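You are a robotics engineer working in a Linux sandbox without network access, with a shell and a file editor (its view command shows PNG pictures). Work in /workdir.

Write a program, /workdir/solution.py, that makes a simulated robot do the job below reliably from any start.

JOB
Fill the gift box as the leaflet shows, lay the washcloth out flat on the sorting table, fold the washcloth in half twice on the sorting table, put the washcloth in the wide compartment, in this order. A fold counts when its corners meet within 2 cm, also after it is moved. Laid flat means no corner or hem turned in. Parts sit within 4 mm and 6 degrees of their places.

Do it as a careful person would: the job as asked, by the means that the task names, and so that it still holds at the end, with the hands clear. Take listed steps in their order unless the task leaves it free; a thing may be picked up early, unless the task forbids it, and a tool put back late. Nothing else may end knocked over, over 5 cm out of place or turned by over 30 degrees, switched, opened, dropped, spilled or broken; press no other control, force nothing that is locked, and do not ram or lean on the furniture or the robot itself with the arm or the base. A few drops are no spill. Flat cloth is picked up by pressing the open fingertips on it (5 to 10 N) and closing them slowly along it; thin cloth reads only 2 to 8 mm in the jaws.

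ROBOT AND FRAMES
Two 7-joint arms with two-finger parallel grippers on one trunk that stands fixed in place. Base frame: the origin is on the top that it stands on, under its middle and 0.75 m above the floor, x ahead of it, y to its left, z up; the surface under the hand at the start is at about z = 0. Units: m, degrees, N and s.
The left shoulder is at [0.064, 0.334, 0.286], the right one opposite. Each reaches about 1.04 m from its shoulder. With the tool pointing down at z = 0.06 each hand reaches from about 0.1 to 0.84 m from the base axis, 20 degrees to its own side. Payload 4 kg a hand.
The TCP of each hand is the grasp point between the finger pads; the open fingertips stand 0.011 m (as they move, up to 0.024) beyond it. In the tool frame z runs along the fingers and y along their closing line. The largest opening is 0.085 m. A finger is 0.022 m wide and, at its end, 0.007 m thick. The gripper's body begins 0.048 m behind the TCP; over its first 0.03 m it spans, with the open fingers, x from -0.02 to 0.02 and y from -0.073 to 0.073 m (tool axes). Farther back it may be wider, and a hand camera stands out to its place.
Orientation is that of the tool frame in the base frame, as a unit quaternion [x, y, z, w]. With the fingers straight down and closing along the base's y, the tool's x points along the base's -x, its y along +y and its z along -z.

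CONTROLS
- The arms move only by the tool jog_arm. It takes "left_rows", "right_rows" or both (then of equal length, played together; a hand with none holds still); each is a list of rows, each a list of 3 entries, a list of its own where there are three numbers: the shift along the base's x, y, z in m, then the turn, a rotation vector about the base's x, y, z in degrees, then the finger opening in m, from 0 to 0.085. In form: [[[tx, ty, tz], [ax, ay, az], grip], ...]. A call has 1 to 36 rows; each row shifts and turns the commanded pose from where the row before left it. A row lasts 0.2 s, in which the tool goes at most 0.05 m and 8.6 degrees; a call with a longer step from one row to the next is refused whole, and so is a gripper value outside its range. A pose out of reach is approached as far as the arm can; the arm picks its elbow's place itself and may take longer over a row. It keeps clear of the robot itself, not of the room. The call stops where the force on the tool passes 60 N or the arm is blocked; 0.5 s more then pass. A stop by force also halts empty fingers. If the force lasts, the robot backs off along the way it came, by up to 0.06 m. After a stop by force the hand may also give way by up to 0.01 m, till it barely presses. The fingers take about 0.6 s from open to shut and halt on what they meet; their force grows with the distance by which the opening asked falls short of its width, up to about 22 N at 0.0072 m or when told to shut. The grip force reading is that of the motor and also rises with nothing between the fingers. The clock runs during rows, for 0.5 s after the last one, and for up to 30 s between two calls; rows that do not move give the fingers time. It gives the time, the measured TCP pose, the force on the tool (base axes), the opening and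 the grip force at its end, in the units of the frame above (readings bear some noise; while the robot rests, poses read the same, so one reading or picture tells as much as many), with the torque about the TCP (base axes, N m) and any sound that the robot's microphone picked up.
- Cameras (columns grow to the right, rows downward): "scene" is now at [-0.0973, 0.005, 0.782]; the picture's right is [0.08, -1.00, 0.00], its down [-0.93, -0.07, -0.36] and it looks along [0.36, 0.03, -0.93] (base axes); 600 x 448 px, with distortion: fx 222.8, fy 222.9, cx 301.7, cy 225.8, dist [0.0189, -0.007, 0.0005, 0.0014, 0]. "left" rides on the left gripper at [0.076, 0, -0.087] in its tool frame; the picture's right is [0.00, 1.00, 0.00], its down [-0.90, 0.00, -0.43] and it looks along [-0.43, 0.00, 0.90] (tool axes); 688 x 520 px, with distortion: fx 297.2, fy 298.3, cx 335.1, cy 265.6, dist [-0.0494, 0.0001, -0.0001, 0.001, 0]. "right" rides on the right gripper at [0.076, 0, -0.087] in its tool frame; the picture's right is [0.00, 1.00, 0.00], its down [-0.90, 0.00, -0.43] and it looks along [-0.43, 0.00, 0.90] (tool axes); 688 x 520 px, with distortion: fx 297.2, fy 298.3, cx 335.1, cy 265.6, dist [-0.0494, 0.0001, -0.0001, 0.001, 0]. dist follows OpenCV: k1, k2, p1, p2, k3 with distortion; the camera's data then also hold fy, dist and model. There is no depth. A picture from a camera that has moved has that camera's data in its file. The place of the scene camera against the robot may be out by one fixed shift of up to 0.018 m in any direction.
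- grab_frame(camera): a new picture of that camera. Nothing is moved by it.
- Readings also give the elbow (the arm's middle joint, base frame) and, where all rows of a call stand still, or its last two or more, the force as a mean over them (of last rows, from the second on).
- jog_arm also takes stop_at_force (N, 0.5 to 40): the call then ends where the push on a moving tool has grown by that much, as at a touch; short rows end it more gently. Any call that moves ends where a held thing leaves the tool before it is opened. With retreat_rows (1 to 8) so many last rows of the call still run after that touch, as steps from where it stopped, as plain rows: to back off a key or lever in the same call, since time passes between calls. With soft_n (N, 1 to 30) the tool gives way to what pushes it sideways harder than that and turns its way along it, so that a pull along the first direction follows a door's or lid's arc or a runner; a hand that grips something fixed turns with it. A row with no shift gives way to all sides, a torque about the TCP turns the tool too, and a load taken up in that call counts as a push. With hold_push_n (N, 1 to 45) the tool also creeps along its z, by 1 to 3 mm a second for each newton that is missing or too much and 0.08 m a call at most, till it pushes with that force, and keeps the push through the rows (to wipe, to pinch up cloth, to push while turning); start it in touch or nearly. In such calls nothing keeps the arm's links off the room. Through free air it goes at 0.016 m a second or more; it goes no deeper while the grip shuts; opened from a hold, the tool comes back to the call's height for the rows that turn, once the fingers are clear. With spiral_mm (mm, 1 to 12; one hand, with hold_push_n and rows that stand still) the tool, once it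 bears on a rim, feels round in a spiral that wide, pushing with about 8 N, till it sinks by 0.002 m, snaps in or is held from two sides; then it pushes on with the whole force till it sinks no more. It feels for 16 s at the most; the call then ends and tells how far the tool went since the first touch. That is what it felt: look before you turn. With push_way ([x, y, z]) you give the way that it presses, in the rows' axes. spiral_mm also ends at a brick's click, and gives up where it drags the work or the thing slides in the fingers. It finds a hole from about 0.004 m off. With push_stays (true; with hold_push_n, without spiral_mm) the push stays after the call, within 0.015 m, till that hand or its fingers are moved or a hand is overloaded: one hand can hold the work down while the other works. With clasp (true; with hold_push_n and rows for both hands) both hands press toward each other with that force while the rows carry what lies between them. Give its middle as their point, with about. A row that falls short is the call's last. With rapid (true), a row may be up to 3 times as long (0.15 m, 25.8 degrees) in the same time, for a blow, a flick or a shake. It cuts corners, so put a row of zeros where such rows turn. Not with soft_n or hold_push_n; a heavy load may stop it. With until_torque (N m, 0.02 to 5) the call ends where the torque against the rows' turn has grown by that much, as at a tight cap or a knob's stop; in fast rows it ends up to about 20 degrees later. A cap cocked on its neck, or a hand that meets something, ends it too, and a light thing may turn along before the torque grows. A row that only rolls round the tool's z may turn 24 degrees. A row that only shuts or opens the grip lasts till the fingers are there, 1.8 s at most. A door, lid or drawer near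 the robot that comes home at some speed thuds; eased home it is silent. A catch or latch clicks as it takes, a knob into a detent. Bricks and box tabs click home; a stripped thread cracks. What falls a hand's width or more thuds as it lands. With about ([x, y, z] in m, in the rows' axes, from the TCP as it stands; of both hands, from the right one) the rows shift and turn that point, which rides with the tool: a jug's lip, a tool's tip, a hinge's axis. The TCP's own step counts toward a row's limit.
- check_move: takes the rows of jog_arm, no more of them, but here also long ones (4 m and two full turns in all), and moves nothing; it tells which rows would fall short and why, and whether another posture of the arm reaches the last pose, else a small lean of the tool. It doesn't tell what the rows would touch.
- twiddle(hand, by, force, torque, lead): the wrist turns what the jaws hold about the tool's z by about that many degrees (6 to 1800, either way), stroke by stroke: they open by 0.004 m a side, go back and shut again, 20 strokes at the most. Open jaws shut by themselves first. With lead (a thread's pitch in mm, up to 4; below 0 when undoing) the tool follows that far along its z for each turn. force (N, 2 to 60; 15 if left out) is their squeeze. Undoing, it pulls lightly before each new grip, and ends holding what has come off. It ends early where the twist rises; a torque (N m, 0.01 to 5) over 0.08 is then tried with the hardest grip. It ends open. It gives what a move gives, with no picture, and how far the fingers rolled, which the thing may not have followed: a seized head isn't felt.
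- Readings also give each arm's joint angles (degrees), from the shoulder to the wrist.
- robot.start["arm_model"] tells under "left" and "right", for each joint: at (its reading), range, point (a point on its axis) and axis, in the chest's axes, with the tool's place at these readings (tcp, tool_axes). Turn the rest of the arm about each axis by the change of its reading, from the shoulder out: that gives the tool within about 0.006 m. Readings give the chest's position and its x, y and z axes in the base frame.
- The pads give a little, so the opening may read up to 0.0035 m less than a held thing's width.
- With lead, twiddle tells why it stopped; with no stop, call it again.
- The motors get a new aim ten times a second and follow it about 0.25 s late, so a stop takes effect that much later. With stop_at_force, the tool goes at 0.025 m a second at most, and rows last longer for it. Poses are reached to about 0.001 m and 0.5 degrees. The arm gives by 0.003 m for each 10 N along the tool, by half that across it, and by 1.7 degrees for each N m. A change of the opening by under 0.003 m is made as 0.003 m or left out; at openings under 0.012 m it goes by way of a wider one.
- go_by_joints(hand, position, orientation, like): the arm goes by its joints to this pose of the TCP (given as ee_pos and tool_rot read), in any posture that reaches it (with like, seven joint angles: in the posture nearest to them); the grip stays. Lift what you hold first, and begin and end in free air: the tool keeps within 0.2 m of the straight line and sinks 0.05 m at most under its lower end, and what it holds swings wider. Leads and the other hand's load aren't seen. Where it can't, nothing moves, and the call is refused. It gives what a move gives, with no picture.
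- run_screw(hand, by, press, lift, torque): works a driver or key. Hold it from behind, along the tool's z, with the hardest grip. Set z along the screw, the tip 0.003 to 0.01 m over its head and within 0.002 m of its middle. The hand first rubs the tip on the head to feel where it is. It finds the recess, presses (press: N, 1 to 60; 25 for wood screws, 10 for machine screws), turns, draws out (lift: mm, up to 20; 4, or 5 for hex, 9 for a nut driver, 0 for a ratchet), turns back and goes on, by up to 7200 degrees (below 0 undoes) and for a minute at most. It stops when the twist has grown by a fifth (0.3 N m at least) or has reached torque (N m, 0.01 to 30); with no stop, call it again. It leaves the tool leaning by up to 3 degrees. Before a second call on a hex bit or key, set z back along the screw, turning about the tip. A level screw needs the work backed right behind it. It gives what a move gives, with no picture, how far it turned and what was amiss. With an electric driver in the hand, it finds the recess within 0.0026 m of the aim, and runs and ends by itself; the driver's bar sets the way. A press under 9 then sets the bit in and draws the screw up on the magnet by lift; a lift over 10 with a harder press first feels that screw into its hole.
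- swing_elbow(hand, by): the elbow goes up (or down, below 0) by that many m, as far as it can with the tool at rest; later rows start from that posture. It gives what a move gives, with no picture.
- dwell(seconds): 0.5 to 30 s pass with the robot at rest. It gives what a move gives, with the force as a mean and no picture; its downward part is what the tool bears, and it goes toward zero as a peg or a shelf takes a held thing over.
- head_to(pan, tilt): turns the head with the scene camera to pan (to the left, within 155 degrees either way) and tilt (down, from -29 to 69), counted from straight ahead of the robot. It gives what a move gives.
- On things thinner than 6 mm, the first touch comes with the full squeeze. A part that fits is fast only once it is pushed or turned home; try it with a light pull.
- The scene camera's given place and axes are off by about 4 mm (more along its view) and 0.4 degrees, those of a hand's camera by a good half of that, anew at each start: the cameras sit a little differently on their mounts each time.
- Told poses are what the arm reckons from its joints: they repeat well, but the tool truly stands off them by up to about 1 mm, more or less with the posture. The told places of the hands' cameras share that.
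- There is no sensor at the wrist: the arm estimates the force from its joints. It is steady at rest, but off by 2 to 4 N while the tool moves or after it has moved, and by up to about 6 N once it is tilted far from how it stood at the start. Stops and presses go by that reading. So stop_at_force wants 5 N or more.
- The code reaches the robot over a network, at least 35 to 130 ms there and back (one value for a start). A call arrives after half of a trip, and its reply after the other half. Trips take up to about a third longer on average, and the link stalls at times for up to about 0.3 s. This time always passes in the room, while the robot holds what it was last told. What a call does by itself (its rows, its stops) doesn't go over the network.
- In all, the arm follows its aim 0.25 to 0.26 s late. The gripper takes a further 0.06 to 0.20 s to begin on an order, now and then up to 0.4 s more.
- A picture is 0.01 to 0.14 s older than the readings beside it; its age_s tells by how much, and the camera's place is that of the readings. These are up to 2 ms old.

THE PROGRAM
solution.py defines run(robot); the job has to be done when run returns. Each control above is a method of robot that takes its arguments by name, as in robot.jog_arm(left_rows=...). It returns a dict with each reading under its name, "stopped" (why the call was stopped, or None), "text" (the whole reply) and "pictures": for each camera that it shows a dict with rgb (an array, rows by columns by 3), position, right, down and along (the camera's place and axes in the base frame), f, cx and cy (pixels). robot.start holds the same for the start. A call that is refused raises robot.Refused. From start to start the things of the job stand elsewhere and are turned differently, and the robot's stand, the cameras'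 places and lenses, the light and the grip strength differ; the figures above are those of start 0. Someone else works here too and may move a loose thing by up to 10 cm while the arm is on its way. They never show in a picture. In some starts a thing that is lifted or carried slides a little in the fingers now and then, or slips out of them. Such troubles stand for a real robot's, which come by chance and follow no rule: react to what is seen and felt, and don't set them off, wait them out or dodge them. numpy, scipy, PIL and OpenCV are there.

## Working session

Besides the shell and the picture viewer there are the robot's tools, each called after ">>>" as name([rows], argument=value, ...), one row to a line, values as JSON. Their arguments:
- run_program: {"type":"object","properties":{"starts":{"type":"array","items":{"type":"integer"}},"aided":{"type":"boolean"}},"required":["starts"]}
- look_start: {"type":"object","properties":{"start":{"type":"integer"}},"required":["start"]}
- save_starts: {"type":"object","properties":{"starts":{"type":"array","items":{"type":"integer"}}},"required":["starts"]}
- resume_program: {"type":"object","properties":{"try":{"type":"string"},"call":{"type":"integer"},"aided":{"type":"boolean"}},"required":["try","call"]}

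Start 0 reads:
t: 0.0
left_ee_pos: [0.4581, -0.0411, 0.259]
left_tool_rot: [-0.001, 1.0, 0.0, 0.001]
left_ft_force: [0.0, 0.0, 0.0]
left_ft_torque: [0.0, 0.0, 0.0]
left_opening: 0.0852
left_grip_force: 0.1
left_joint angles: [42.2, 34.2, -1.3, 67.8, 0.8, 77.9, 136.5]
left_elbow: [0.2389, 0.175, 0.6341]
right_ee_pos: [0.4091, -0.5969, 0.2972]
right_tool_rot: [0.0, 1.0, 0.0, 0.0]
right_ft_force: [0.0, 0.0, 0.0]
right_ft_torque: [0.0, 0.0, 0.0]
right_opening: 0.0852
right_grip_force: 0.1
right_joint angles: [-24.8, 18.8, 17.9, 86.1, -5.8, 76.0, -136.8]
right_elbow: [0.182, -0.393, 0.683]
chest position: [0.0001, 0.0001, 0.2858]
chest axes: [[1.0, 0.0, 0.0], [0.0, 1.0, 0.0], [0.0, 0.0, 1.0]]
head pan, tilt: [4.5, 68.8]
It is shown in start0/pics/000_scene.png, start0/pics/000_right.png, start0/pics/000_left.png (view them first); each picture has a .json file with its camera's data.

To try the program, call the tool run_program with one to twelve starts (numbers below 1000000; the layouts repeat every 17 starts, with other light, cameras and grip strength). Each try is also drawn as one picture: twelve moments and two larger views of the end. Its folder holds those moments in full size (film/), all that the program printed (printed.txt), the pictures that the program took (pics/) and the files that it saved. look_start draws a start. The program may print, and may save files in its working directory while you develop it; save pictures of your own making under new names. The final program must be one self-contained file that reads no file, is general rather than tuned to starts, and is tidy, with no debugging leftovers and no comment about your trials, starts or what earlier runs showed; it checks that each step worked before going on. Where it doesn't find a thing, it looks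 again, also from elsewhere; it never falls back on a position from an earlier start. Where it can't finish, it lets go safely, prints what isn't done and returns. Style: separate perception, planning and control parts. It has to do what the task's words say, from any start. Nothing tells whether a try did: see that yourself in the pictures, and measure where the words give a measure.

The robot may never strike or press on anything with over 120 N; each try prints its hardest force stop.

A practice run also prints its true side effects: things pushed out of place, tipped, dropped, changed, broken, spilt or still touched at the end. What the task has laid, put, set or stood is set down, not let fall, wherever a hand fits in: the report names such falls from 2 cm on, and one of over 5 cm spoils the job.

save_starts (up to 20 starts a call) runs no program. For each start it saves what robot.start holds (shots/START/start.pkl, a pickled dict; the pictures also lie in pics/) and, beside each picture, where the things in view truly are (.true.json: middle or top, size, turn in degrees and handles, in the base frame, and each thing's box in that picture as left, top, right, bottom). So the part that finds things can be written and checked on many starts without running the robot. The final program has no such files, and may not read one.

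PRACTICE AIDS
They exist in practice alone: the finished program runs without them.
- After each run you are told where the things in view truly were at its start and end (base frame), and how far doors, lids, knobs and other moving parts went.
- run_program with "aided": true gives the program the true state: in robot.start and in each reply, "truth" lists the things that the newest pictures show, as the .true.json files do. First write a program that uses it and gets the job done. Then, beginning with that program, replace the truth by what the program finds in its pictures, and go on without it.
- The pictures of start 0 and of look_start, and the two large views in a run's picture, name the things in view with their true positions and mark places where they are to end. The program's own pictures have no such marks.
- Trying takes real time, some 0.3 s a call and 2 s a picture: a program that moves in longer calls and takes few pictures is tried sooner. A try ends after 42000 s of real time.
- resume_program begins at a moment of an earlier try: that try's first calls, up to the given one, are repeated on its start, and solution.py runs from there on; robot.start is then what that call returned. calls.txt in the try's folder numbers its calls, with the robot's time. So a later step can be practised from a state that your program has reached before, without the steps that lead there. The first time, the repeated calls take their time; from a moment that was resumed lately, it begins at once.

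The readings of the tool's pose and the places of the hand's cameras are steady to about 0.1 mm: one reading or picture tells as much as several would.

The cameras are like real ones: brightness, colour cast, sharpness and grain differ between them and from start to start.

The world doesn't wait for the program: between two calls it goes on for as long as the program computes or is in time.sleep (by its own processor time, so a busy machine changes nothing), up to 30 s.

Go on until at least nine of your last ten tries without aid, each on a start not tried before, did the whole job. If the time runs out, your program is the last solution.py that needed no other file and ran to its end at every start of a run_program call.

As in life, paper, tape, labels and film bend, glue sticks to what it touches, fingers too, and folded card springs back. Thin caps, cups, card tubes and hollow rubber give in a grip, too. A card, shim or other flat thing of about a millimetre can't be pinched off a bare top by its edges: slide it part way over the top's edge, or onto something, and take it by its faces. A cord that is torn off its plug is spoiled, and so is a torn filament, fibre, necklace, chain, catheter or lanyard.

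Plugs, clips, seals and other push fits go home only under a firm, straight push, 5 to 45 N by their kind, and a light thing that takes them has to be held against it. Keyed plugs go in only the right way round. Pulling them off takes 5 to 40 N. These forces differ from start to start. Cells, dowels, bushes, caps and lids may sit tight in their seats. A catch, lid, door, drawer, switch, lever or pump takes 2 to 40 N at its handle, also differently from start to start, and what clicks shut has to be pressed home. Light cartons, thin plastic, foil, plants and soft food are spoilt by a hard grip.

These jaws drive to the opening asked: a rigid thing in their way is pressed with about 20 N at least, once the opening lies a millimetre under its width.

```bash
cd /workdir; ls -laR . | head -50; cat start0/pics/*.json; nproc; free -g; python3 -c "import numpy, scipy, cv2, PIL; print(numpy.__version__, scipy.__version__, cv2.__version__, PIL.__version__)"; python3 --version
```

```text
.:
total 16
drwxr-xr-x  4 agent agent 4096 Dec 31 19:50 .
drwxr-xr-x 22 root  root  4096 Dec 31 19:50 ..
drwxr-xr-x  2 agent agent 4096 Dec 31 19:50 pics
drwxr-xr-x  3 agent agent 4096 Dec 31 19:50 start0

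./pics:
total 8
drwxr-xr-x 2 agent agent 4096 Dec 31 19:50 .
drwxr-xr-x 4 agent agent 4096 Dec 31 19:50 ..

./start0:
total 12
drwxr-xr-x 3 agent agent 4096 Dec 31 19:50 .
drwxr-xr-x 4 agent agent 4096 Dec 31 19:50 ..
drwxr-xr-x 2 agent agent 4096 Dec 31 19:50 pics

./start0/pics:
total 1348
drwxr-xr-x 2 agent agent   4096 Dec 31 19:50 .
drwxr-xr-x 3 agent agent   4096 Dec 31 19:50 ..
-rw-r--r-- 1 agent agent    274 Jan  1  1970 000_left.json
-rw-r--r-- 1 agent agent 467998 Jan  1  1970 000_left.png
-rw-r--r-- 1 agent agent    276 Jan  1  1970 000_right.json
-rw-r--r-- 1 agent agent 533174 Jan  1  1970 000_right.png
-rw-r--r-- 1 agent agent    273 Jan  1  1970 000_scene.json
-rw-r--r-- 1 agent agent 352004 Jan  1  1970 000_scene.png
{"position": [0.3818, -0.0409, 0.3466], "right": [-0.0012, 1.0, -0.001], "down": [0.9017, 0.0015, 0.4324], "along": [0.4324, -0.0005, -0.9017], "f": 297.2, "cx": 335.1, "cy": 265.6, "fy": 298.3, "dist": [-0.0494, 0.0001, -0.0001, 0.001, 0], "model": "radial", "age_s": 0.02}{"position": [0.3337, -0.5971, 0.3841], "right": [0.0009, 1.0, -0.0008], "down": [0.9026, -0.0004, 0.4306], "along": [0.4306, -0.0011, -0.9026], "f": 297.2, "cx": 335.1, "cy": 265.6, "fy": 298.3, "dist": [-0.0494, 0.0001, -0.0001, 0.001, 0], "model": "radial", "age_s": 0.025}{"position": [-0.0973, 0.005, 0.782], "right": [0.0785, -0.9969, 0.0], "down": [-0.9292, -0.0732, -0.3624], "along": [0.3612, 0.0285, -0.932], "f": 222.8, "cx": 301.7, "cy": 225.8, "fy": 222.9, "dist": [0.0189, -0.007, 0.0005, 0.0014, 0], "model": "radial", "age_s": 0.033}2
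               total        used        free      shared  buff/cache   available
Mem:               3           0           3           0           0           3
Swap:              0           0           0
2.3.5 1.16.1 4.12.0 12.3.0
Python 3.13.15
```

View /workdir/start0/pics/000_scene.png

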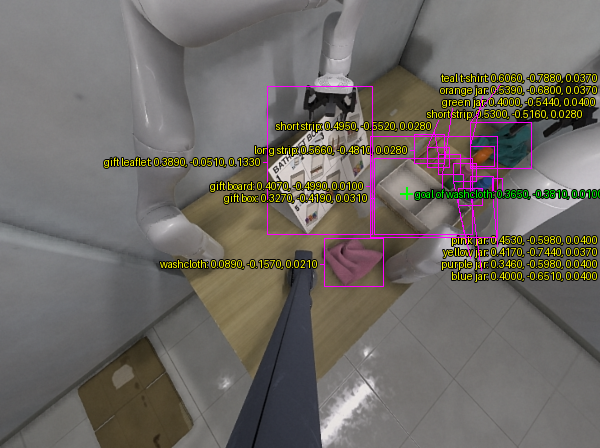

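View /workdir/start0/pics/000_right.png

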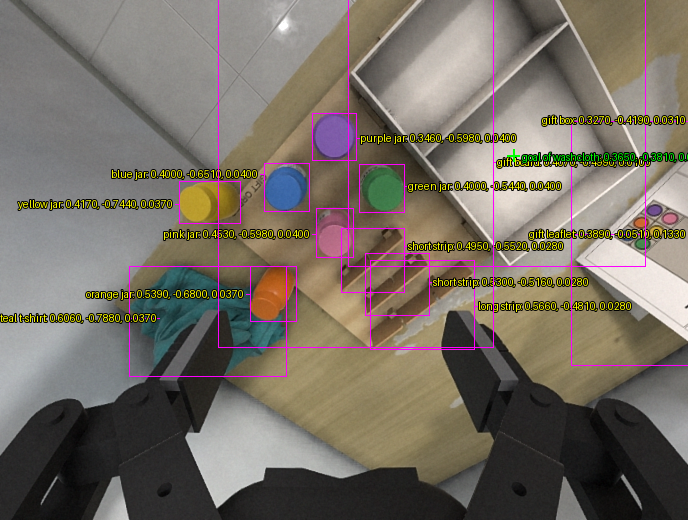

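View /workdir/start0/pics/000_left.png

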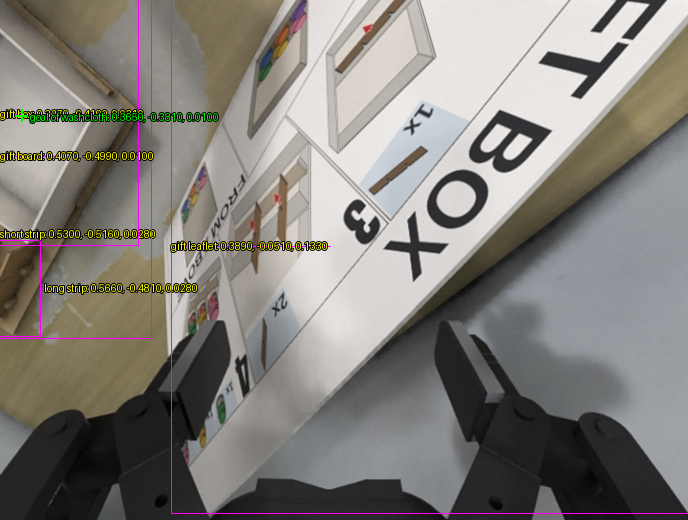

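>>> save_starts(starts=[0,1,2,3,4,5,6,7,8,9,10,11,12,13,14,15,16])

```text
shots/0: start.pkl, pics/000_scene.true.json, pics/000_right.true.json, pics/000_left.true.json
shots/1: start.pkl, pics/000_scene.true.json, pics/000_right.true.json, pics/000_left.true.json
shots/2: start.pkl, pics/000_scene.true.json, pics/000_right.true.json, pics/000_left.true.json
shots/3: start.pkl, pics/000_scene.true.json, pics/000_right.true.json, pics/000_left.true.json
shots/4: start.pkl, pics/000_scene.true.json, pics/000_right.true.json, pics/000_left.true.json
shots/5: start.pkl, pics/000_scene.true.json, pics/000_right.true.json, pics/000_left.true.json
shots/6: start.pkl, pics/000_scene.true.json, pics/000_right.true.json, pics/000_left.true.json
shots/7: start.pkl, pics/000_scene.true.json, pics/000_right.true.json, pics/000_left.true.json
shots/8: start.pkl, pics/000_scene.true.json, pics/000_right.true.json, pics/000_left.true.json
shots/9: start.pkl, pics/000_scene.true.json, pics/000_right.true.json, pics/000_left.true.json
shots/10: start.pkl, pics/000_scene.true.json, pics/000_right.true.json, pics/000_left.true.json
shots/11: start.pkl, pics/000_scene.true.json, pics/000_right.true.json, pics/000_left.true.json
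shots/12: start.pkl, pics/000_scene.true.json, pics/000_right.true.json, pics/000_left.true.json
shots/13: start.pkl, pics/000_scene.true.json, pics/000_right.true.json, pics/000_left.true.json
shots/14: start.pkl, pics/000_scene.true.json, pics/000_right.true.json, pics/000_left.true.json
shots/15: start.pkl, pics/000_scene.true.json, pics/000_right.true.json, pics/000_left.true.json
shots/16: start.pkl, pics/000_scene.true.json, pics/000_right.true.json, pics/000_left.true.json
```

```bash
cd /workdir; ls -R shots/0; for f in shots/0/pics/*.true.json; do echo $f; cat $f; echo; done; python3 -c "
import pickle
d=pickle.load(open('shots/0/start.pkl','rb'))
for k,v in d.items():
    if k=='pictures':
        for c,p in v.items(): print(c,{a:(b if a!='rgb' else b.shape) for a,b in p.items()})
    else: print(k,':',v)
"
```

```text
shots/0:
pics
start.pkl

shots/0/pics:
000_left.json
000_left.png
000_left.true.json
000_right.json
000_right.png
000_right.true.json
000_scene.json
000_scene.png
000_scene.true.json
shots/0/pics/000_left.true.json
{"time_s": 0.0, "things": [{"name": "long strip", "centre": [0.566, -0.481, 0.028], "size": [0.17, 0.003, 0.04], "yaw": -45.0, "tilt": 0, "foot_top_z": [0.008, 0.048], "box": [-27, 240, 40, 336]}, {"name": "short strip", "centre": [0.495, -0.552, 0.028], "size": [0.102, 0.003, 0.04], "yaw": -45.0, "tilt": 0, "foot_top_z": [0.008, 0.048]}, {"name": "short strip", "centre": [0.53, -0.516, 0.028], "size": [0.102, 0.003, 0.04], "yaw": -45.0, "tilt": 0, "foot_top_z": [0.008, 0.048], "box": [-39, 233, -4, 290]}, {"name": "pink jar", "centre": [0.453, -0.598, 0.04], "size": [0.045, 0.045, 0.067], "yaw": -7.0, "tilt": 0, "foot_top_z": [0.006, 0.073]}, {"name": "yellow jar", "centre": [0.417, -0.744, 0.037], "size": [0.045, 0.045, 0.067], "yaw":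 25.0, "tilt": 12, "foot_top_z": [-0.002, 0.076]}, {"name": "green jar", "centre": [0.4, -0.544, 0.04], "size": [0.045, 0.045, 0.067], "yaw": -32.0, "tilt": 0, "foot_top_z": [0.006, 0.073]}, {"name": "purple jar", "centre": [0.346, -0.598, 0.04], "size": [0.045, 0.045, 0.067], "yaw": -107.0, "tilt": 0, "foot_top_z": [0.006, 0.073]}, {"name": "orange jar", "centre": [0.539, -0.68, 0.037], "size": [0.045, 0.045, 0.067], "yaw": 95.0, "tilt": 14, "foot_top_z": [-0.003, 0.078]}, {"name": "blue jar", "centre": [0.4, -0.651, 0.04], "size": [0.045, 0.045, 0.067], "yaw": -82.0, "tilt": 0, "foot_top_z": [0.006, 0.073]}, {"name": "washcloth", "centre": [0.089, -0.157, 0.021], "corners": [[0.099, -0.071, 0.016], [-0.013, -0.145, 0.012], [0.096, -0.268, 0.027], [0.156, -0.174, 0.013]], "top_z": 0.062, "own_corners": [[0.121, -0.195, 0.003], [0.082, -0.085, 0.005], [0.023, -0.172, 0.03], [0.092, -0.267, 0.003]], "lies_open": 0.28}, {"name": "sorting table", "top": [0.362, -0.189, 0.0], "size": [1.34, 0.715], "yaw": -45.0}, {"name": "wide compartment", "top": [0.365, -0.381, 0.01], "size": [0.17, 0.17], "yaw": -45.0}, {"name": "gift leaflet", "centre": [0.389, -0.051, 0.133], "size": [0.42, 0.193, 0.265], "yaw": -35.0, "tilt": 0, "foot_top_z": [0.0, 0.265], "box": [171, -25, 697, 513]}, {"name": "gift board", "centre": [0.407, -0.499, 0.01], "size": [0.42, 0.3, 0.02], "yaw": -45.0, "tilt": 0, "foot_top_z": [0.0, 0.02], "box": [-38, -23, 151, 338]}, {"name": "gift box", "centre": [0.327, -0.419, 0.031], "size": [0.178, 0.285, 0.05], "yaw": -45.0, "tilt": 0, "foot_top_z": [0.006, 0.056], "box": [-39, -22, 138, 245]}, {"name": "teal t-shirt", "centre": [0.606, -0.788, 0.037], "corners": [[0.643, -0.676, 0.006], [0.515, -0.816, 0.004], [0.582, -0.912, 0.005], [0.677, -0.829, 0.008]], "top_z":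 0.124, "own_corners": [[0.662, -0.845, 0.002], [0.602, -0.801, 0.001], [0.638, -0.688, 0.001], [0.586, -0.885, 0.001]], "lies_open": 0.19, "neck": [0.556, -0.72, 0.005]}]}
shots/0/pics/000_right.true.json
{"time_s": 0.0, "things": [{"name": "long strip", "centre": [0.566, -0.481, 0.028], "size": [0.17, 0.003, 0.04], "yaw": -45.0, "tilt": 0, "foot_top_z": [0.008, 0.048], "box": [370, 260, 474, 349]}, {"name": "short strip", "centre": [0.495, -0.552, 0.028], "size": [0.102, 0.003, 0.04], "yaw": -45.0, "tilt": 0, "foot_top_z": [0.008, 0.048], "box": [341, 228, 404, 292]}, {"name": "short strip", "centre": [0.53, -0.516, 0.028], "size": [0.102, 0.003, 0.04], "yaw": -45.0, "tilt": 0, "foot_top_z": [0.008, 0.048], "box": [365, 253, 429, 315]}, {"name": "pink jar", "centre": [0.453, -0.598, 0.04], "size": [0.045, 0.045, 0.067], "yaw": -7.0, "tilt": 0, "foot_top_z": [0.006, 0.073], "box": [316, 208, 353, 257]}, {"name": "yellow jar", "centre": [0.417, -0.744, 0.037], "size": [0.045, 0.045, 0.067], "yaw": 25.0, "tilt": 12, "foot_top_z": [-0.002, 0.076], "box": [179, 181, 240, 223]}, {"name": "green jar", "centre": [0.4, -0.544, 0.04], "size": [0.045, 0.045, 0.067], "yaw": -32.0, "tilt": 0, "foot_top_z": [0.006, 0.073], "box": [359, 164, 404, 212]}, {"name": "purple jar", "centre": [0.346, -0.598, 0.04], "size": [0.045, 0.045, 0.067], "yaw": -107.0, "tilt": 0, "foot_top_z": [0.006, 0.073], "box": [312, 113, 356, 160]}, {"name": "orange jar", "centre": [0.539, -0.68, 0.037], "size": [0.045, 0.045, 0.067], "yaw": 95.0, "tilt": 14, "foot_top_z": [-0.003, 0.078], "box": [250, 266, 296, 321]}, {"name": "blue jar", "centre": [0.4, -0.651, 0.04], "size": [0.045, 0.045, 0.067], "yaw": -82.0, "tilt": 0, "foot_top_z": [0.006, 0.073], "box": [264, 163, 309, 211]}, {"name": "washcloth", "centre":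 [0.089, -0.157, 0.021], "corners": [[0.099, -0.071, 0.016], [-0.013, -0.145, 0.012], [0.096, -0.268, 0.027], [0.156, -0.174, 0.013]], "top_z": 0.062, "own_corners": [[0.121, -0.195, 0.003], [0.082, -0.085, 0.005], [0.023, -0.172, 0.03], [0.092, -0.267, 0.003]], "lies_open": 0.28}, {"name": "sorting table", "top": [0.362, -0.189, 0.0], "size": [1.34, 0.715], "yaw": -45.0}, {"name": "wide compartment", "top": [0.365, -0.381, 0.01], "size": [0.17, 0.17], "yaw": -45.0}, {"name": "gift leaflet", "centre": [0.389, -0.051, 0.133], "size": [0.42, 0.193, 0.265], "yaw": -35.0, "tilt": 0, "foot_top_z": [0.0, 0.265], "box": [571, 121, 710, 365]}, {"name": "gift board", "centre": [0.407, -0.499, 0.01], "size": [0.42, 0.3, 0.02], "yaw": -45.0, "tilt": 0, "foot_top_z": [0.0, 0.02], "box": [218, -28, 493, 347]}, {"name": "gift box", "centre": [0.327, -0.419, 0.031], "size": [0.178, 0.285, 0.05], "yaw": -45.0, "tilt": 0, "foot_top_z": [0.006, 0.056], "box": [348, -31, 645, 266]}, {"name": "teal t-shirt", "centre": [0.606, -0.788, 0.037], "corners": [[0.643, -0.676, 0.006], [0.515, -0.816, 0.004], [0.582, -0.912, 0.005], [0.677, -0.829, 0.008]], "top_z": 0.124, "own_corners": [[0.662, -0.845, 0.002], [0.602, -0.801, 0.001], [0.638, -0.688, 0.001], [0.586, -0.885, 0.001]], "lies_open": 0.19, "neck": [0.556, -0.72, 0.005], "box": [129, 266, 286, 376]}]}
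shots/0/pics/000_scene.true.json
{"time_s": 0.0, "things": [{"name": "long strip", "centre": [0.566, -0.481, 0.028], "size": [0.17, 0.003, 0.04], "yaw": -45.0, "tilt": 0, "foot_top_z": [0.008, 0.048], "box": [414, 134, 444, 163]}, {"name": "short strip", "centre": [0.495, -0.552, 0.028], "size": [0.102, 0.003, 0.04], "yaw": -45.0, "tilt": 0, "foot_top_z": [0.008, 0.048], "box": [438, 154, 460, 174]}, {"name": "short strip", "centre": [0.53, -0.516, 0.028], "size": [0.102, 0.003, 0.04], "yaw": -45.0, "tilt": 0, "foot_top_z": [0.008, 0.048], "box": [427, 147, 449, 167]}, {"name": "pink jar", "centre": [0.453, -0.598, 0.04], "size": [0.045, 0.045, 0.067], "yaw": -7.0, "tilt": 0, "foot_top_z": [0.006, 0.073], "box": [453, 163, 476, 181]}, {"name": "yellow jar", "centre": [0.417, -0.744, 0.037], "size": [0.045, 0.045, 0.067], "yaw": 25.0, "tilt": 12, "foot_top_z": [-0.002, 0.076], "box": [492, 178, 502, 191]}, {"name": "green jar", "centre": [0.4, -0.544, 0.04], "size": [0.045, 0.045, 0.067], "yaw": -32.0, "tilt": 0, "foot_top_z": [0.006, 0.073], "box": [442, 174, 463, 192]}, {"name": "purple jar", "centre": [0.346, -0.598, 0.04], "size": [0.045, 0.045, 0.067], "yaw": -107.0, "tilt": 0, "foot_top_z": [0.006, 0.073], "box": [458, 188, 482, 205]}, {"name": "orange jar", "centre": [0.539, -0.68, 0.037], "size": [0.045, 0.045, 0.067], "yaw": 95.0, "tilt": 14, "foot_top_z": [-0.003, 0.078], "box": [470, 146, 494, 166]}, {"name": "blue jar", "centre": [0.4, -0.651, 0.04], "size": [0.045, 0.045, 0.067], "yaw": -82.0, "tilt": 0, "foot_top_z": [0.006, 0.073], "box": [470, 176, 493, 192]}, {"name": "washcloth", "centre": [0.089, -0.157, 0.021], "corners": [[0.099, -0.071, 0.016], [-0.013, -0.145, 0.012], [0.096, -0.268, 0.027], [0.156, -0.174, 0.013]], "top_z": 0.062, "own_corners": [[0.121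, -0.195, 0.003], [0.082, -0.085, 0.005], [0.023, -0.172, 0.03], [0.092, -0.267, 0.003]], "lies_open": 0.28, "box": [324, 238, 383, 286]}, {"name": "sorting table", "top": [0.362, -0.189, 0.0], "size": [1.34, 0.715], "yaw": -45.0}, {"name": "wide compartment", "top": [0.365, -0.381, 0.01], "size": [0.17, 0.17], "yaw": -45.0}, {"name": "gift leaflet", "centre": [0.389, -0.051, 0.133], "size": [0.42, 0.193, 0.265], "yaw": -35.0, "tilt": 0, "foot_top_z": [0.0, 0.265], "box": [267, 86, 372, 234]}, {"name": "gift board", "centre": [0.407, -0.499, 0.01], "size": [0.42, 0.3, 0.02], "yaw": -45.0, "tilt": 0, "foot_top_z": [0.0, 0.02], "box": [370, 136, 497, 237]}, {"name": "gift box", "centre": [0.327, -0.419, 0.031], "size": [0.178, 0.285, 0.05], "yaw": -45.0, "tilt": 0, "foot_top_z": [0.006, 0.056], "box": [374, 158, 472, 234]}, {"name": "teal t-shirt", "centre": [0.606, -0.788, 0.037], "corners": [[0.643, -0.676, 0.006], [0.515, -0.816, 0.004], [0.582, -0.912, 0.005], [0.677, -0.829, 0.008]], "top_z": 0.124, "own_corners": [[0.662, -0.845, 0.002], [0.602, -0.801, 0.001], [0.638, -0.688, 0.001], [0.586, -0.885, 0.001]], "lies_open": 0.19, "neck": [0.556, -0.72, 0.005], "box": [470, 122, 531, 168]}]}
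stopped : None
text : t: 0.0
left_ee_pos: [0.4581, -0.0411, 0.259]
left_tool_rot: [-0.001, 1.0, 0.0, 0.001]
left_ft_force: [0.0, 0.0, 0.0]
left_ft_torque: [0.0, 0.0, 0.0]
left_opening: 0.0852
left_grip_force: 0.1
left_joint angles: [42.2, 34.2, -1.3, 67.8, 0.8, 77.9, 136.5]
left_elbow: [0.2389, 0.175, 0.6341]
right_ee_pos: [0.4091, -0.5969, 0.2972]
right_tool_rot: [0.0, 1.0, 0.0, 0.0]
right_ft_force: [0.0, 0.0, 0.0]
right_ft_torque: [0.0, 0.0, 0.0]
right_opening: 0.0852
right_grip_force: 0.1
right_joint angles: [-24.8, 18.8, 17.9, 86.1, -5.8, 76.0, -136.8]
right_elbow: [0.182, -0.393, 0.683]
chest position: [0.0001, 0.0001, 0.2858]
chest axes: [[1.0, 0.0, 0.0], [0.0, 1.0, 0.0], [0.0, 0.0, 1.0]]
head pan, tilt: [4.5, 68.8]
t : 0.0
left_ee_pos : [0.4581, -0.0411, 0.259]
left_tool_rot : [-0.001, 1.0, 0.0, 0.001]
left_ft_force : [0.0, 0.0, 0.0]
left_ft_torque : [0.0, 0.0, 0.0]
left_opening : 0.0852
left_grip_force : 0.1
left_joint angles : [42.2, 34.2, -1.3, 67.8, 0.8, 77.9, 136.5]
left_elbow : [0.2389, 0.175, 0.6341]
right_ee_pos : [0.4091, -0.5969, 0.2972]
right_tool_rot : [0.0, 1.0, 0.0, 0.0]
right_ft_force : [0.0, 0.0, 0.0]
right_ft_torque : [0.0, 0.0, 0.0]
right_opening : 0.0852
right_grip_force : 0.1
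right_joint angles : [-24.8, 18.8, 17.9, 86.1, -5.8, 76.0, -136.8]
right_elbow : [0.182, -0.393, 0.683]
chest position : [0.0001, 0.0001, 0.2858]
chest axes : [[1.0, 0.0, 0.0], [0.0, 1.0, 0.0], [0.0, 0.0, 1.0]]
head pan, tilt : [4.5, 68.8]
scene {'position': array([-0.0973,  0.005 ,  0.782 ]), 'right': array([ 0.0785, -0.9969,  0.    ]), 'down': array([-0.9292, -0.0732, -0.3624]), 'along': array([ 0.3612,  0.0285, -0.932 ]), 'f': 222.8, 'cx': 301.7, 'cy': 225.8, 'fy': 222.9, 'dist': array([ 0.0189, -0.007 ,  0.0005,  0.0014,  0.    ]), 'model': 'radial', 'age_s': 0.033, 'rgb': (448, 600, 3)}
right {'position': array([ 0.3337, -0.5971,  0.3841]), 'right': array([ 9.e-04,  1.e+00, -8.e-04]), 'down': array([ 9.026e-01, -4.000e-04,  4.306e-01]), 'along': array([ 0.4306, -0.0011, -0.9026]), 'f': 297.2, 'cx': 335.1, 'cy': 265.6, 'fy': 298.3, 'dist': array([-0.0494,  0.0001, -0.0001,  0.001 ,  0.    ]), 'model': 'radial', 'age_s': 0.025, 'rgb': (520, 688, 3)}
left {'position': array([ 0.3818, -0.0409,  0.3466]), 'right': array([-0.0012,  1.    , -0.001 ]), 'down': array([0.9017, 0.0015, 0.4324]), 'along': array([ 4.324e-01, -5.000e-04, -9.017e-01]), 'f': 297.2, 'cx': 335.1, 'cy': 265.6, 'fy': 298.3, 'dist': array([-0.0494,  0.0001, -0.0001,  0.001 ,  0.    ]), 'model': 'radial', 'age_s': 0.02, 'rgb': (520, 688, 3)}
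arm_model : {'left': {'at': [42.15, 34.19, -1.32, 67.85, 0.81, 77.85, 136.48], 'range': [[-175.0, 175.0], [-126.0, 126.0], [-175.0, 175.0], [2.0, 145.0], [-175.0, 175.0], [-117.0, 117.0], [-175.0, 175.0]], 'point': [[0.06, 0.33, -0.1283], [0.0636, 0.334, 0.0], [0.1555, 0.2594, 0.1741], [0.2388, 0.1754, 0.3482], [0.3826, 0.0307, 0.3048], [0.4577, -0.0406, 0.2827], [0.4579, -0.0409, 0.1153]], 'axis': [[0.0, 0.0, -1.0], [0.6711, 0.7414, 0.0], [0.4166, -0.3771, 0.8272], [0.6851, 0.7284, -0.013], [0.7106, -0.672, -0.2085], [0.6873, 0.7264, 0.0009], [0.0021, -0.0007, -1.0]], 'slides': [False, False, False, False, False, False, False], 'tcp': [0.4582, -0.041, -0.0268], 'tool_axes': [[-1.0, -0.0018, -0.0021], [-0.0018, 1.0, -0.0007], [0.0021, -0.0007, -1.0]]}, 'right': {'at': [-24.84, 18.82, 17.86, 86.09, -5.82, 76.0, -136.8], 'range': [[-175.0, 175.0], [-126.0, 126.0], [-175.0, 175.0], [2.0, 145.0], [-175.0, 175.0], [-117.0, 117.0], [-175.0, 175.0]], 'point': [[0.06, -0.33, -0.1283], [0.0577, -0.3349, 0.0], [0.1166, -0.3692, 0.1992], [0.1824, -0.3929, 0.3977], [0.3341, -0.5267, 0.3467], [0.4091, -0.597, 0.3211], [0.4092, -0.5969, 0.1536]], 'axis': [[0.0, 0.0, 1.0], [0.42, 0.9075, 0.0], [-0.2927, 0.1355, -0.9466], [0.6633, 0.7418, -0.0989], [-0.7071, 0.6645, 0.2417], [0.6847, 0.7288, -0.0005], [0.0002, 0.0005, 1.0]], 'slides': [False, False, False, False, False, False, False], 'tcp': [0.4092, -0.597, 0.0116], 'tool_axes': [[-1.0, 0.0003, 0.0002], [0.0003, 1.0, -0.0005], [-0.0002, -0.0005, -1.0]]}}
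```

```bash
cd /workdir; mkdir -p dev tmp; cat > dev/mont.py <<'E'
import sys, cv2, numpy as np
def mont(files, out, cols=3, scale=1.0, labels=None):
    ims=[cv2.imread(f) if isinstance(f,str) else f for f in files]
    h=max(i.shape[0] for i in ims); w=max(i.shape[1] for i in ims)
    rows=(len(ims)+cols-1)//cols
    M=np.zeros((rows*h,cols*w,3),np.uint8)
    for k,i in enumerate(ims):
        i=i.copy()
        lab=labels[k] if labels else (files[k][-40:] if isinstance(files[k],str) else str(k))
        cv2.putText(i,lab,(4,14),cv2.FONT_HERSHEY_SIMPLEX,0.45,(0,255,255),1)
        M[k//cols*h:k//cols*h+i.shape[0],k%cols*w:k%cols*w+i.shape[1]]=i
    if scale!=1: M=cv2.resize(M,None,fx=scale,fy=scale,interpolation=cv2.INTER_AREA if scale<1 else cv2.INTER_CUBIC)
    cv2.imwrite(out,M)
if __name__=='__main__':
    mont(sys.argv[4:],sys.argv[1],int(sys.argv[2]),float(sys.argv[3]))
E
python3 dev/mont.py tmp/a.png 3 1 shots/{0,1,2,3,4,5,6,7,8}/pics/000_scene.png
python3 dev/mont.py tmp/b.png 3 1 shots/{9,10,11,12,13,14,15,16}/pics/000_scene.png
python3 - <<'E'
import json,pickle
for s in range(17):
    d=pickle.load(open(f'/workdir/shots/{s}/start.pkl','rb'))
    t=json.load(open(f'/workdir/shots/{s}/pics/000_scene.true.json'))['things']
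    print('---',s,d['left_ee_pos'],d['right_ee_pos'],d['chest position'],d['head pan, tilt'])
    for x in t:
        if 'jar' in x['name'] or 'strip' in x['name']: continue
        print('   ',x['name'],x.get('centre',x.get('top')),x.get('size'),x.get('yaw'),x.get('lies_open',''))
E
```

```text
--- 0 [0.4581, -0.0411, 0.259] [0.4091, -0.5969, 0.2972] [0.0001, 0.0001, 0.2858] [4.5, 68.8]
    washcloth [0.089, -0.157, 0.021] None None 0.28
    sorting table [0.362, -0.189, 0.0] [1.34, 0.715] -45.0 
    wide compartment [0.365, -0.381, 0.01] [0.17, 0.17] -45.0 
    gift leaflet [0.389, -0.051, 0.133] [0.42, 0.193, 0.265] -35.0 
    gift board [0.407, -0.499, 0.01] [0.42, 0.3, 0.02] -45.0 
    gift box [0.327, -0.419, 0.031] [0.178, 0.285, 0.05] -45.0 
    teal t-shirt [0.606, -0.788, 0.037] None None 0.19
--- 1 [0.4591, -0.0272, 0.3604] [0.4078, -0.6322, 0.2721] [0.0001, -0.0, 0.2858] [3.8, 68.8]
    washcloth [0.146, -0.148, 0.02] None None 0.34
    sorting table [0.362, -0.189, 0.0] [1.34, 0.715] -45.0 
    wide compartment [0.365, -0.381, 0.01] [0.17, 0.17] -45.0 
    gift leaflet [0.466, -0.081, 0.133] [0.42, 0.193, 0.265] -48.0 
    gift board [0.407, -0.499, 0.01] [0.42, 0.3, 0.02] -45.0 
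    gift box [0.327, -0.419, 0.031] [0.178, 0.285, 0.05] -45.0 
    teal t-shirt [0.606, -0.788, 0.037] None None 0.19
--- 2 [0.5407, -0.0524, 0.3225] [0.2087, -0.7816, 0.2715] [0.0001, 0.0001, 0.2858] [-22.8, 69.4]
    washcloth [0.06, -0.143, 0.022] None None 0.28
    sorting table [0.327, -0.224, 0.0] [1.34, 0.715] -45.0 
    wide compartment [0.33, -0.417, 0.01] [0.17, 0.17] -45.0 
    gift leaflet [0.392, -0.066, 0.133] [0.42, 0.193, 0.265] -60.0 
    gift board [0.371, -0.534, 0.01] [0.42, 0.3, 0.02] -45.0 
    gift box [0.292, -0.455, 0.031] [0.178, 0.285, 0.05] -45.0 
    teal t-shirt [0.571, -0.824, 0.037] None None 0.19
--- 3 [0.3726, -0.0546, 0.3398] [0.4258, -0.6275, 0.2653] [0.0001, 0.0001, 0.286] [-1.0, 67.8]
    washcloth [-0.035, -0.178, 0.021] None None 0.28
    sorting table [0.292, -0.189, 0.0] [1.34, 0.715] -45.0 
    wide compartment [0.295, -0.381, 0.01] [0.17, 0.17] -45.0 
    gift leaflet [0.433, -0.083, 0.133] [0.42, 0.193, 0.265] -54.0 
    teal t-shirt [0.536, -0.788, 0.037] None None 0.19
    gift board [0.336, -0.498, 0.01] [0.42, 0.3, 0.02] -45.0 
    gift box [0.257, -0.419, 0.031] [0.178, 0.285, 0.05] -45.0 
--- 4 [0.4518, -0.0857, 0.2825] [0.1665, -0.6622, 0.3191] [0.0001, -0.0001, 0.2859] [5.3, 68.8]
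    washcloth [0.009, -0.158, 0.021] None None 0.28
    sorting table [0.292, -0.189, 0.0] [1.34, 0.715] -45.0 
    wide compartment [0.295, -0.381, 0.01] [0.17, 0.17] -45.0 
    gift leaflet [0.394, -0.053, 0.133] [0.42, 0.193, 0.265] -59.0 
    gift board [0.336, -0.499, 0.01] [0.42, 0.3, 0.02] -45.0 
    gift box [0.257, -0.419, 0.031] [0.178, 0.285, 0.05] -45.0 
--- 5 [0.4596, -0.0214, 0.3592] [0.4091, -0.6313, 0.3229] [-0.0002, -0.0001, 0.2859] [6.9, 68.8]
    washcloth [0.15, -0.116, 0.02] None None 0.32
    sorting table [0.362, -0.189, 0.0] [1.34, 0.715] -45.0 
    wide compartment [0.365, -0.381, 0.01] [0.17, 0.17] -45.0 
    gift leaflet [0.398, -0.02, 0.133] [0.42, 0.193, 0.265] -28.0 
    gift board [0.407, -0.499, 0.01] [0.42, 0.3, 0.02] -45.0 
    gift box [0.327, -0.419, 0.031] [0.178, 0.285, 0.05] -45.0 
    teal t-shirt [0.606, -0.788, 0.037] None None 0.19
--- 6 [0.4594, -0.0166, 0.36] [0.4424, -0.6088, 0.2575] [-0.0, -0.0, 0.2859] [4.1, 68.8]
    washcloth [0.132, -0.18, 0.022] None None 0.27
    sorting table [0.362, -0.189, 0.0] [1.34, 0.715] -45.0 
    wide compartment [0.365, -0.381, 0.01] [0.17, 0.17] -45.0 
    gift board [0.407, -0.498, 0.01] [0.42, 0.3, 0.02] -45.0 
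    gift leaflet [0.423, -0.079, 0.133] [0.42, 0.193, 0.265] -38.0 
    gift box [0.328, -0.419, 0.031] [0.178, 0.285, 0.05] -45.0 
    teal t-shirt [0.607, -0.788, 0.037] None None 0.19
--- 7 [0.5417, -0.046, 0.2872] [0.4094, -0.6313, 0.287] [-0.0001, -0.0, 0.2858] [3.6, 68.3]
    washcloth [0.102, -0.163, 0.021] None None 0.28
    sorting table [0.362, -0.189, 0.0] [1.34, 0.715] -45.0 
    wide compartment [0.365, -0.381, 0.01] [0.17, 0.17] -45.0 
    gift leaflet [0.497, -0.071, 0.133] [0.42, 0.193, 0.265] -33.0 
    gift board [0.407, -0.498, 0.01] [0.42, 0.3, 0.02] -45.0 
    gift box [0.328, -0.419, 0.031] [0.178, 0.285, 0.05] -45.0 
    teal t-shirt [0.607, -0.788, 0.037] None None 0.19
--- 8 [0.4526, -0.0825, 0.3544] [0.2081, -0.7814, 0.2594] [0.0002, 0.0001, 0.2856] [4.8, 68.6]
    washcloth [0.035, -0.143, 0.021] None None 0.29
    sorting table [0.362, -0.189, 0.0] [1.34, 0.715] -45.0 
    wide compartment [0.365, -0.381, 0.01] [0.17, 0.17] -45.0 
    gift leaflet [0.406, -0.056, 0.133] [0.42, 0.193, 0.265] -34.0 
    gift board [0.407, -0.499, 0.01] [0.42, 0.3, 0.02] -45.0 
    gift box [0.327, -0.419, 0.031] [0.178, 0.285, 0.05] -45.0 
--- 9 [0.3727, -0.0518, 0.2728] [0.3902, -0.5904, 0.2988] [-0.0002, -0.0, 0.2859] [3.3, 67.2]
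    washcloth [0.15, -0.12, 0.019] None None 0.36
    sorting table [0.362, -0.189, 0.0] [1.34, 0.715] -45.0 
    wide compartment [0.365, -0.381, 0.01] [0.17, 0.17] -45.0 
    gift leaflet [0.383, -0.046, 0.133] [0.42, 0.193, 0.265] -49.0 
    gift board [0.407, -0.498, 0.01] [0.42, 0.3, 0.02] -45.0 
    gift box [0.328, -0.419, 0.031] [0.178, 0.285, 0.05] -45.0 
    teal t-shirt [0.607, -0.788, 0.037] None None 0.19
--- 10 [0.5414, -0.048, 0.2992] [0.2097, -0.7817, 0.252] [-0.0001, -0.0001, 0.2858] [5.4, 68.8]
    washcloth [0.131, -0.104, 0.022] None None 0.28
    sorting table [0.362, -0.189, 0.0] [1.34, 0.715] -45.0 
    wide compartment [0.365, -0.381, 0.01] [0.17, 0.17] -45.0 
    gift leaflet [0.436, -0.08, 0.133] [0.42, 0.193, 0.265] -58.0 
    gift board [0.407, -0.498, 0.01] [0.42, 0.3, 0.02] -45.0 
    gift box [0.328, -0.419, 0.031] [0.178, 0.285, 0.05] -45.0 
--- 11 [0.4578, -0.0438, 0.36] [0.2086, -0.7817, 0.2887] [-0.0, -0.0, 0.2857] [8.1, 68.8]
    washcloth [0.112, -0.118, 0.021] None None 0.28
    sorting table [0.362, -0.189, 0.0] [1.34, 0.715] -45.0 
    wide compartment [0.365, -0.381, 0.01] [0.17, 0.17] -45.0 
    gift leaflet [0.394, -0.023, 0.133] [0.42, 0.193, 0.265] -41.0 
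    gift board [0.407, -0.498, 0.01] [0.42, 0.3, 0.02] -45.0 
--- 12 [0.4526, -0.081, 0.3351] [0.4351, -0.5543, 0.2646] [-0.0001, -0.0001, 0.2859] [3.0, 68.5]
    washcloth [0.127, -0.142, 0.024] None None 0.25
    sorting table [0.362, -0.189, 0.0] [1.34, 0.715] -45.0 
    wide compartment [0.365, -0.381, 0.01] [0.17, 0.17] -45.0 
    gift leaflet [0.398, -0.046, 0.133] [0.42, 0.193, 0.265] -53.0 
    gift board [0.407, -0.499, 0.01] [0.42, 0.3, 0.02] -45.0 
    gift box [0.327, -0.419, 0.031] [0.178, 0.285, 0.05] -45.0 
    teal t-shirt [0.606, -0.788, 0.037] None None 0.19
--- 13 [0.4585, -0.0356, 0.3603] [0.1707, -0.6623, 0.354] [0.0, -0.0001, 0.2858] [3.3, 68.8]
    washcloth [0.051, -0.156, 0.02] None None 0.34
    sorting table [0.362, -0.189, 0.0] [1.34, 0.715] -45.0 
    wide compartment [0.365, -0.381, 0.01] [0.17, 0.17] -45.0 
    gift leaflet [0.384, -0.025, 0.133] [0.42, 0.193, 0.265] -39.0 
    gift box [0.327, -0.419, 0.031] [0.178, 0.285, 0.05] -45.0 
--- 14 [0.452, -0.085, 0.3126] [0.3578, -0.5148, 0.3399] [-0.0001, 0.0, 0.2859] [1.6, 67.9]
    washcloth [0.119, -0.148, 0.022] None None 0.3
    sorting table [0.362, -0.189, 0.0] [1.34, 0.715] -45.0 
    wide compartment [0.365, -0.381, 0.01] [0.17, 0.17] -45.0 
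    gift leaflet [0.446, -0.11, 0.133] [0.42, 0.193, 0.265] -56.0 
    gift box [0.327, -0.419, 0.031] [0.178, 0.285, 0.05] -45.0 
    gift board [0.407, -0.499, 0.01] [0.42, 0.3, 0.02] -45.0 
--- 15 [0.459, -0.0153, 0.3605] [0.3969, -0.4552, 0.3207] [0.0001, -0.0, 0.286] [1.7, 68.8]
    washcloth [0.074, -0.16, 0.022] None None 0.29
    sorting table [0.362, -0.189, 0.0] [1.34, 0.715] -45.0 
    wide compartment [0.365, -0.381, 0.01] [0.17, 0.17] -45.0 
    gift leaflet [0.462, -0.073, 0.133] [0.42, 0.193, 0.265] -45.0 
    gift box [0.327, -0.419, 0.031] [0.178, 0.285, 0.05] -45.0 
    gift board [0.407, -0.499, 0.01] [0.42, 0.3, 0.02] -45.0 
--- 16 [0.3692, -0.0724, 0.3517] [0.21, -0.7813, 0.2877] [-0.0, 0.0001, 0.2857] [2.4, 69.4]
    washcloth [0.128, -0.146, 0.021] None None 0.29
    sorting table [0.362, -0.189, 0.0] [1.34, 0.715] -45.0 
    wide compartment [0.365, -0.381, 0.01] [0.17, 0.17] -45.0 
    gift leaflet [0.407, -0.04, 0.133] [0.42, 0.193, 0.265] -58.0 
    gift board [0.407, -0.498, 0.01] [0.42, 0.3, 0.02] -45.0 
```

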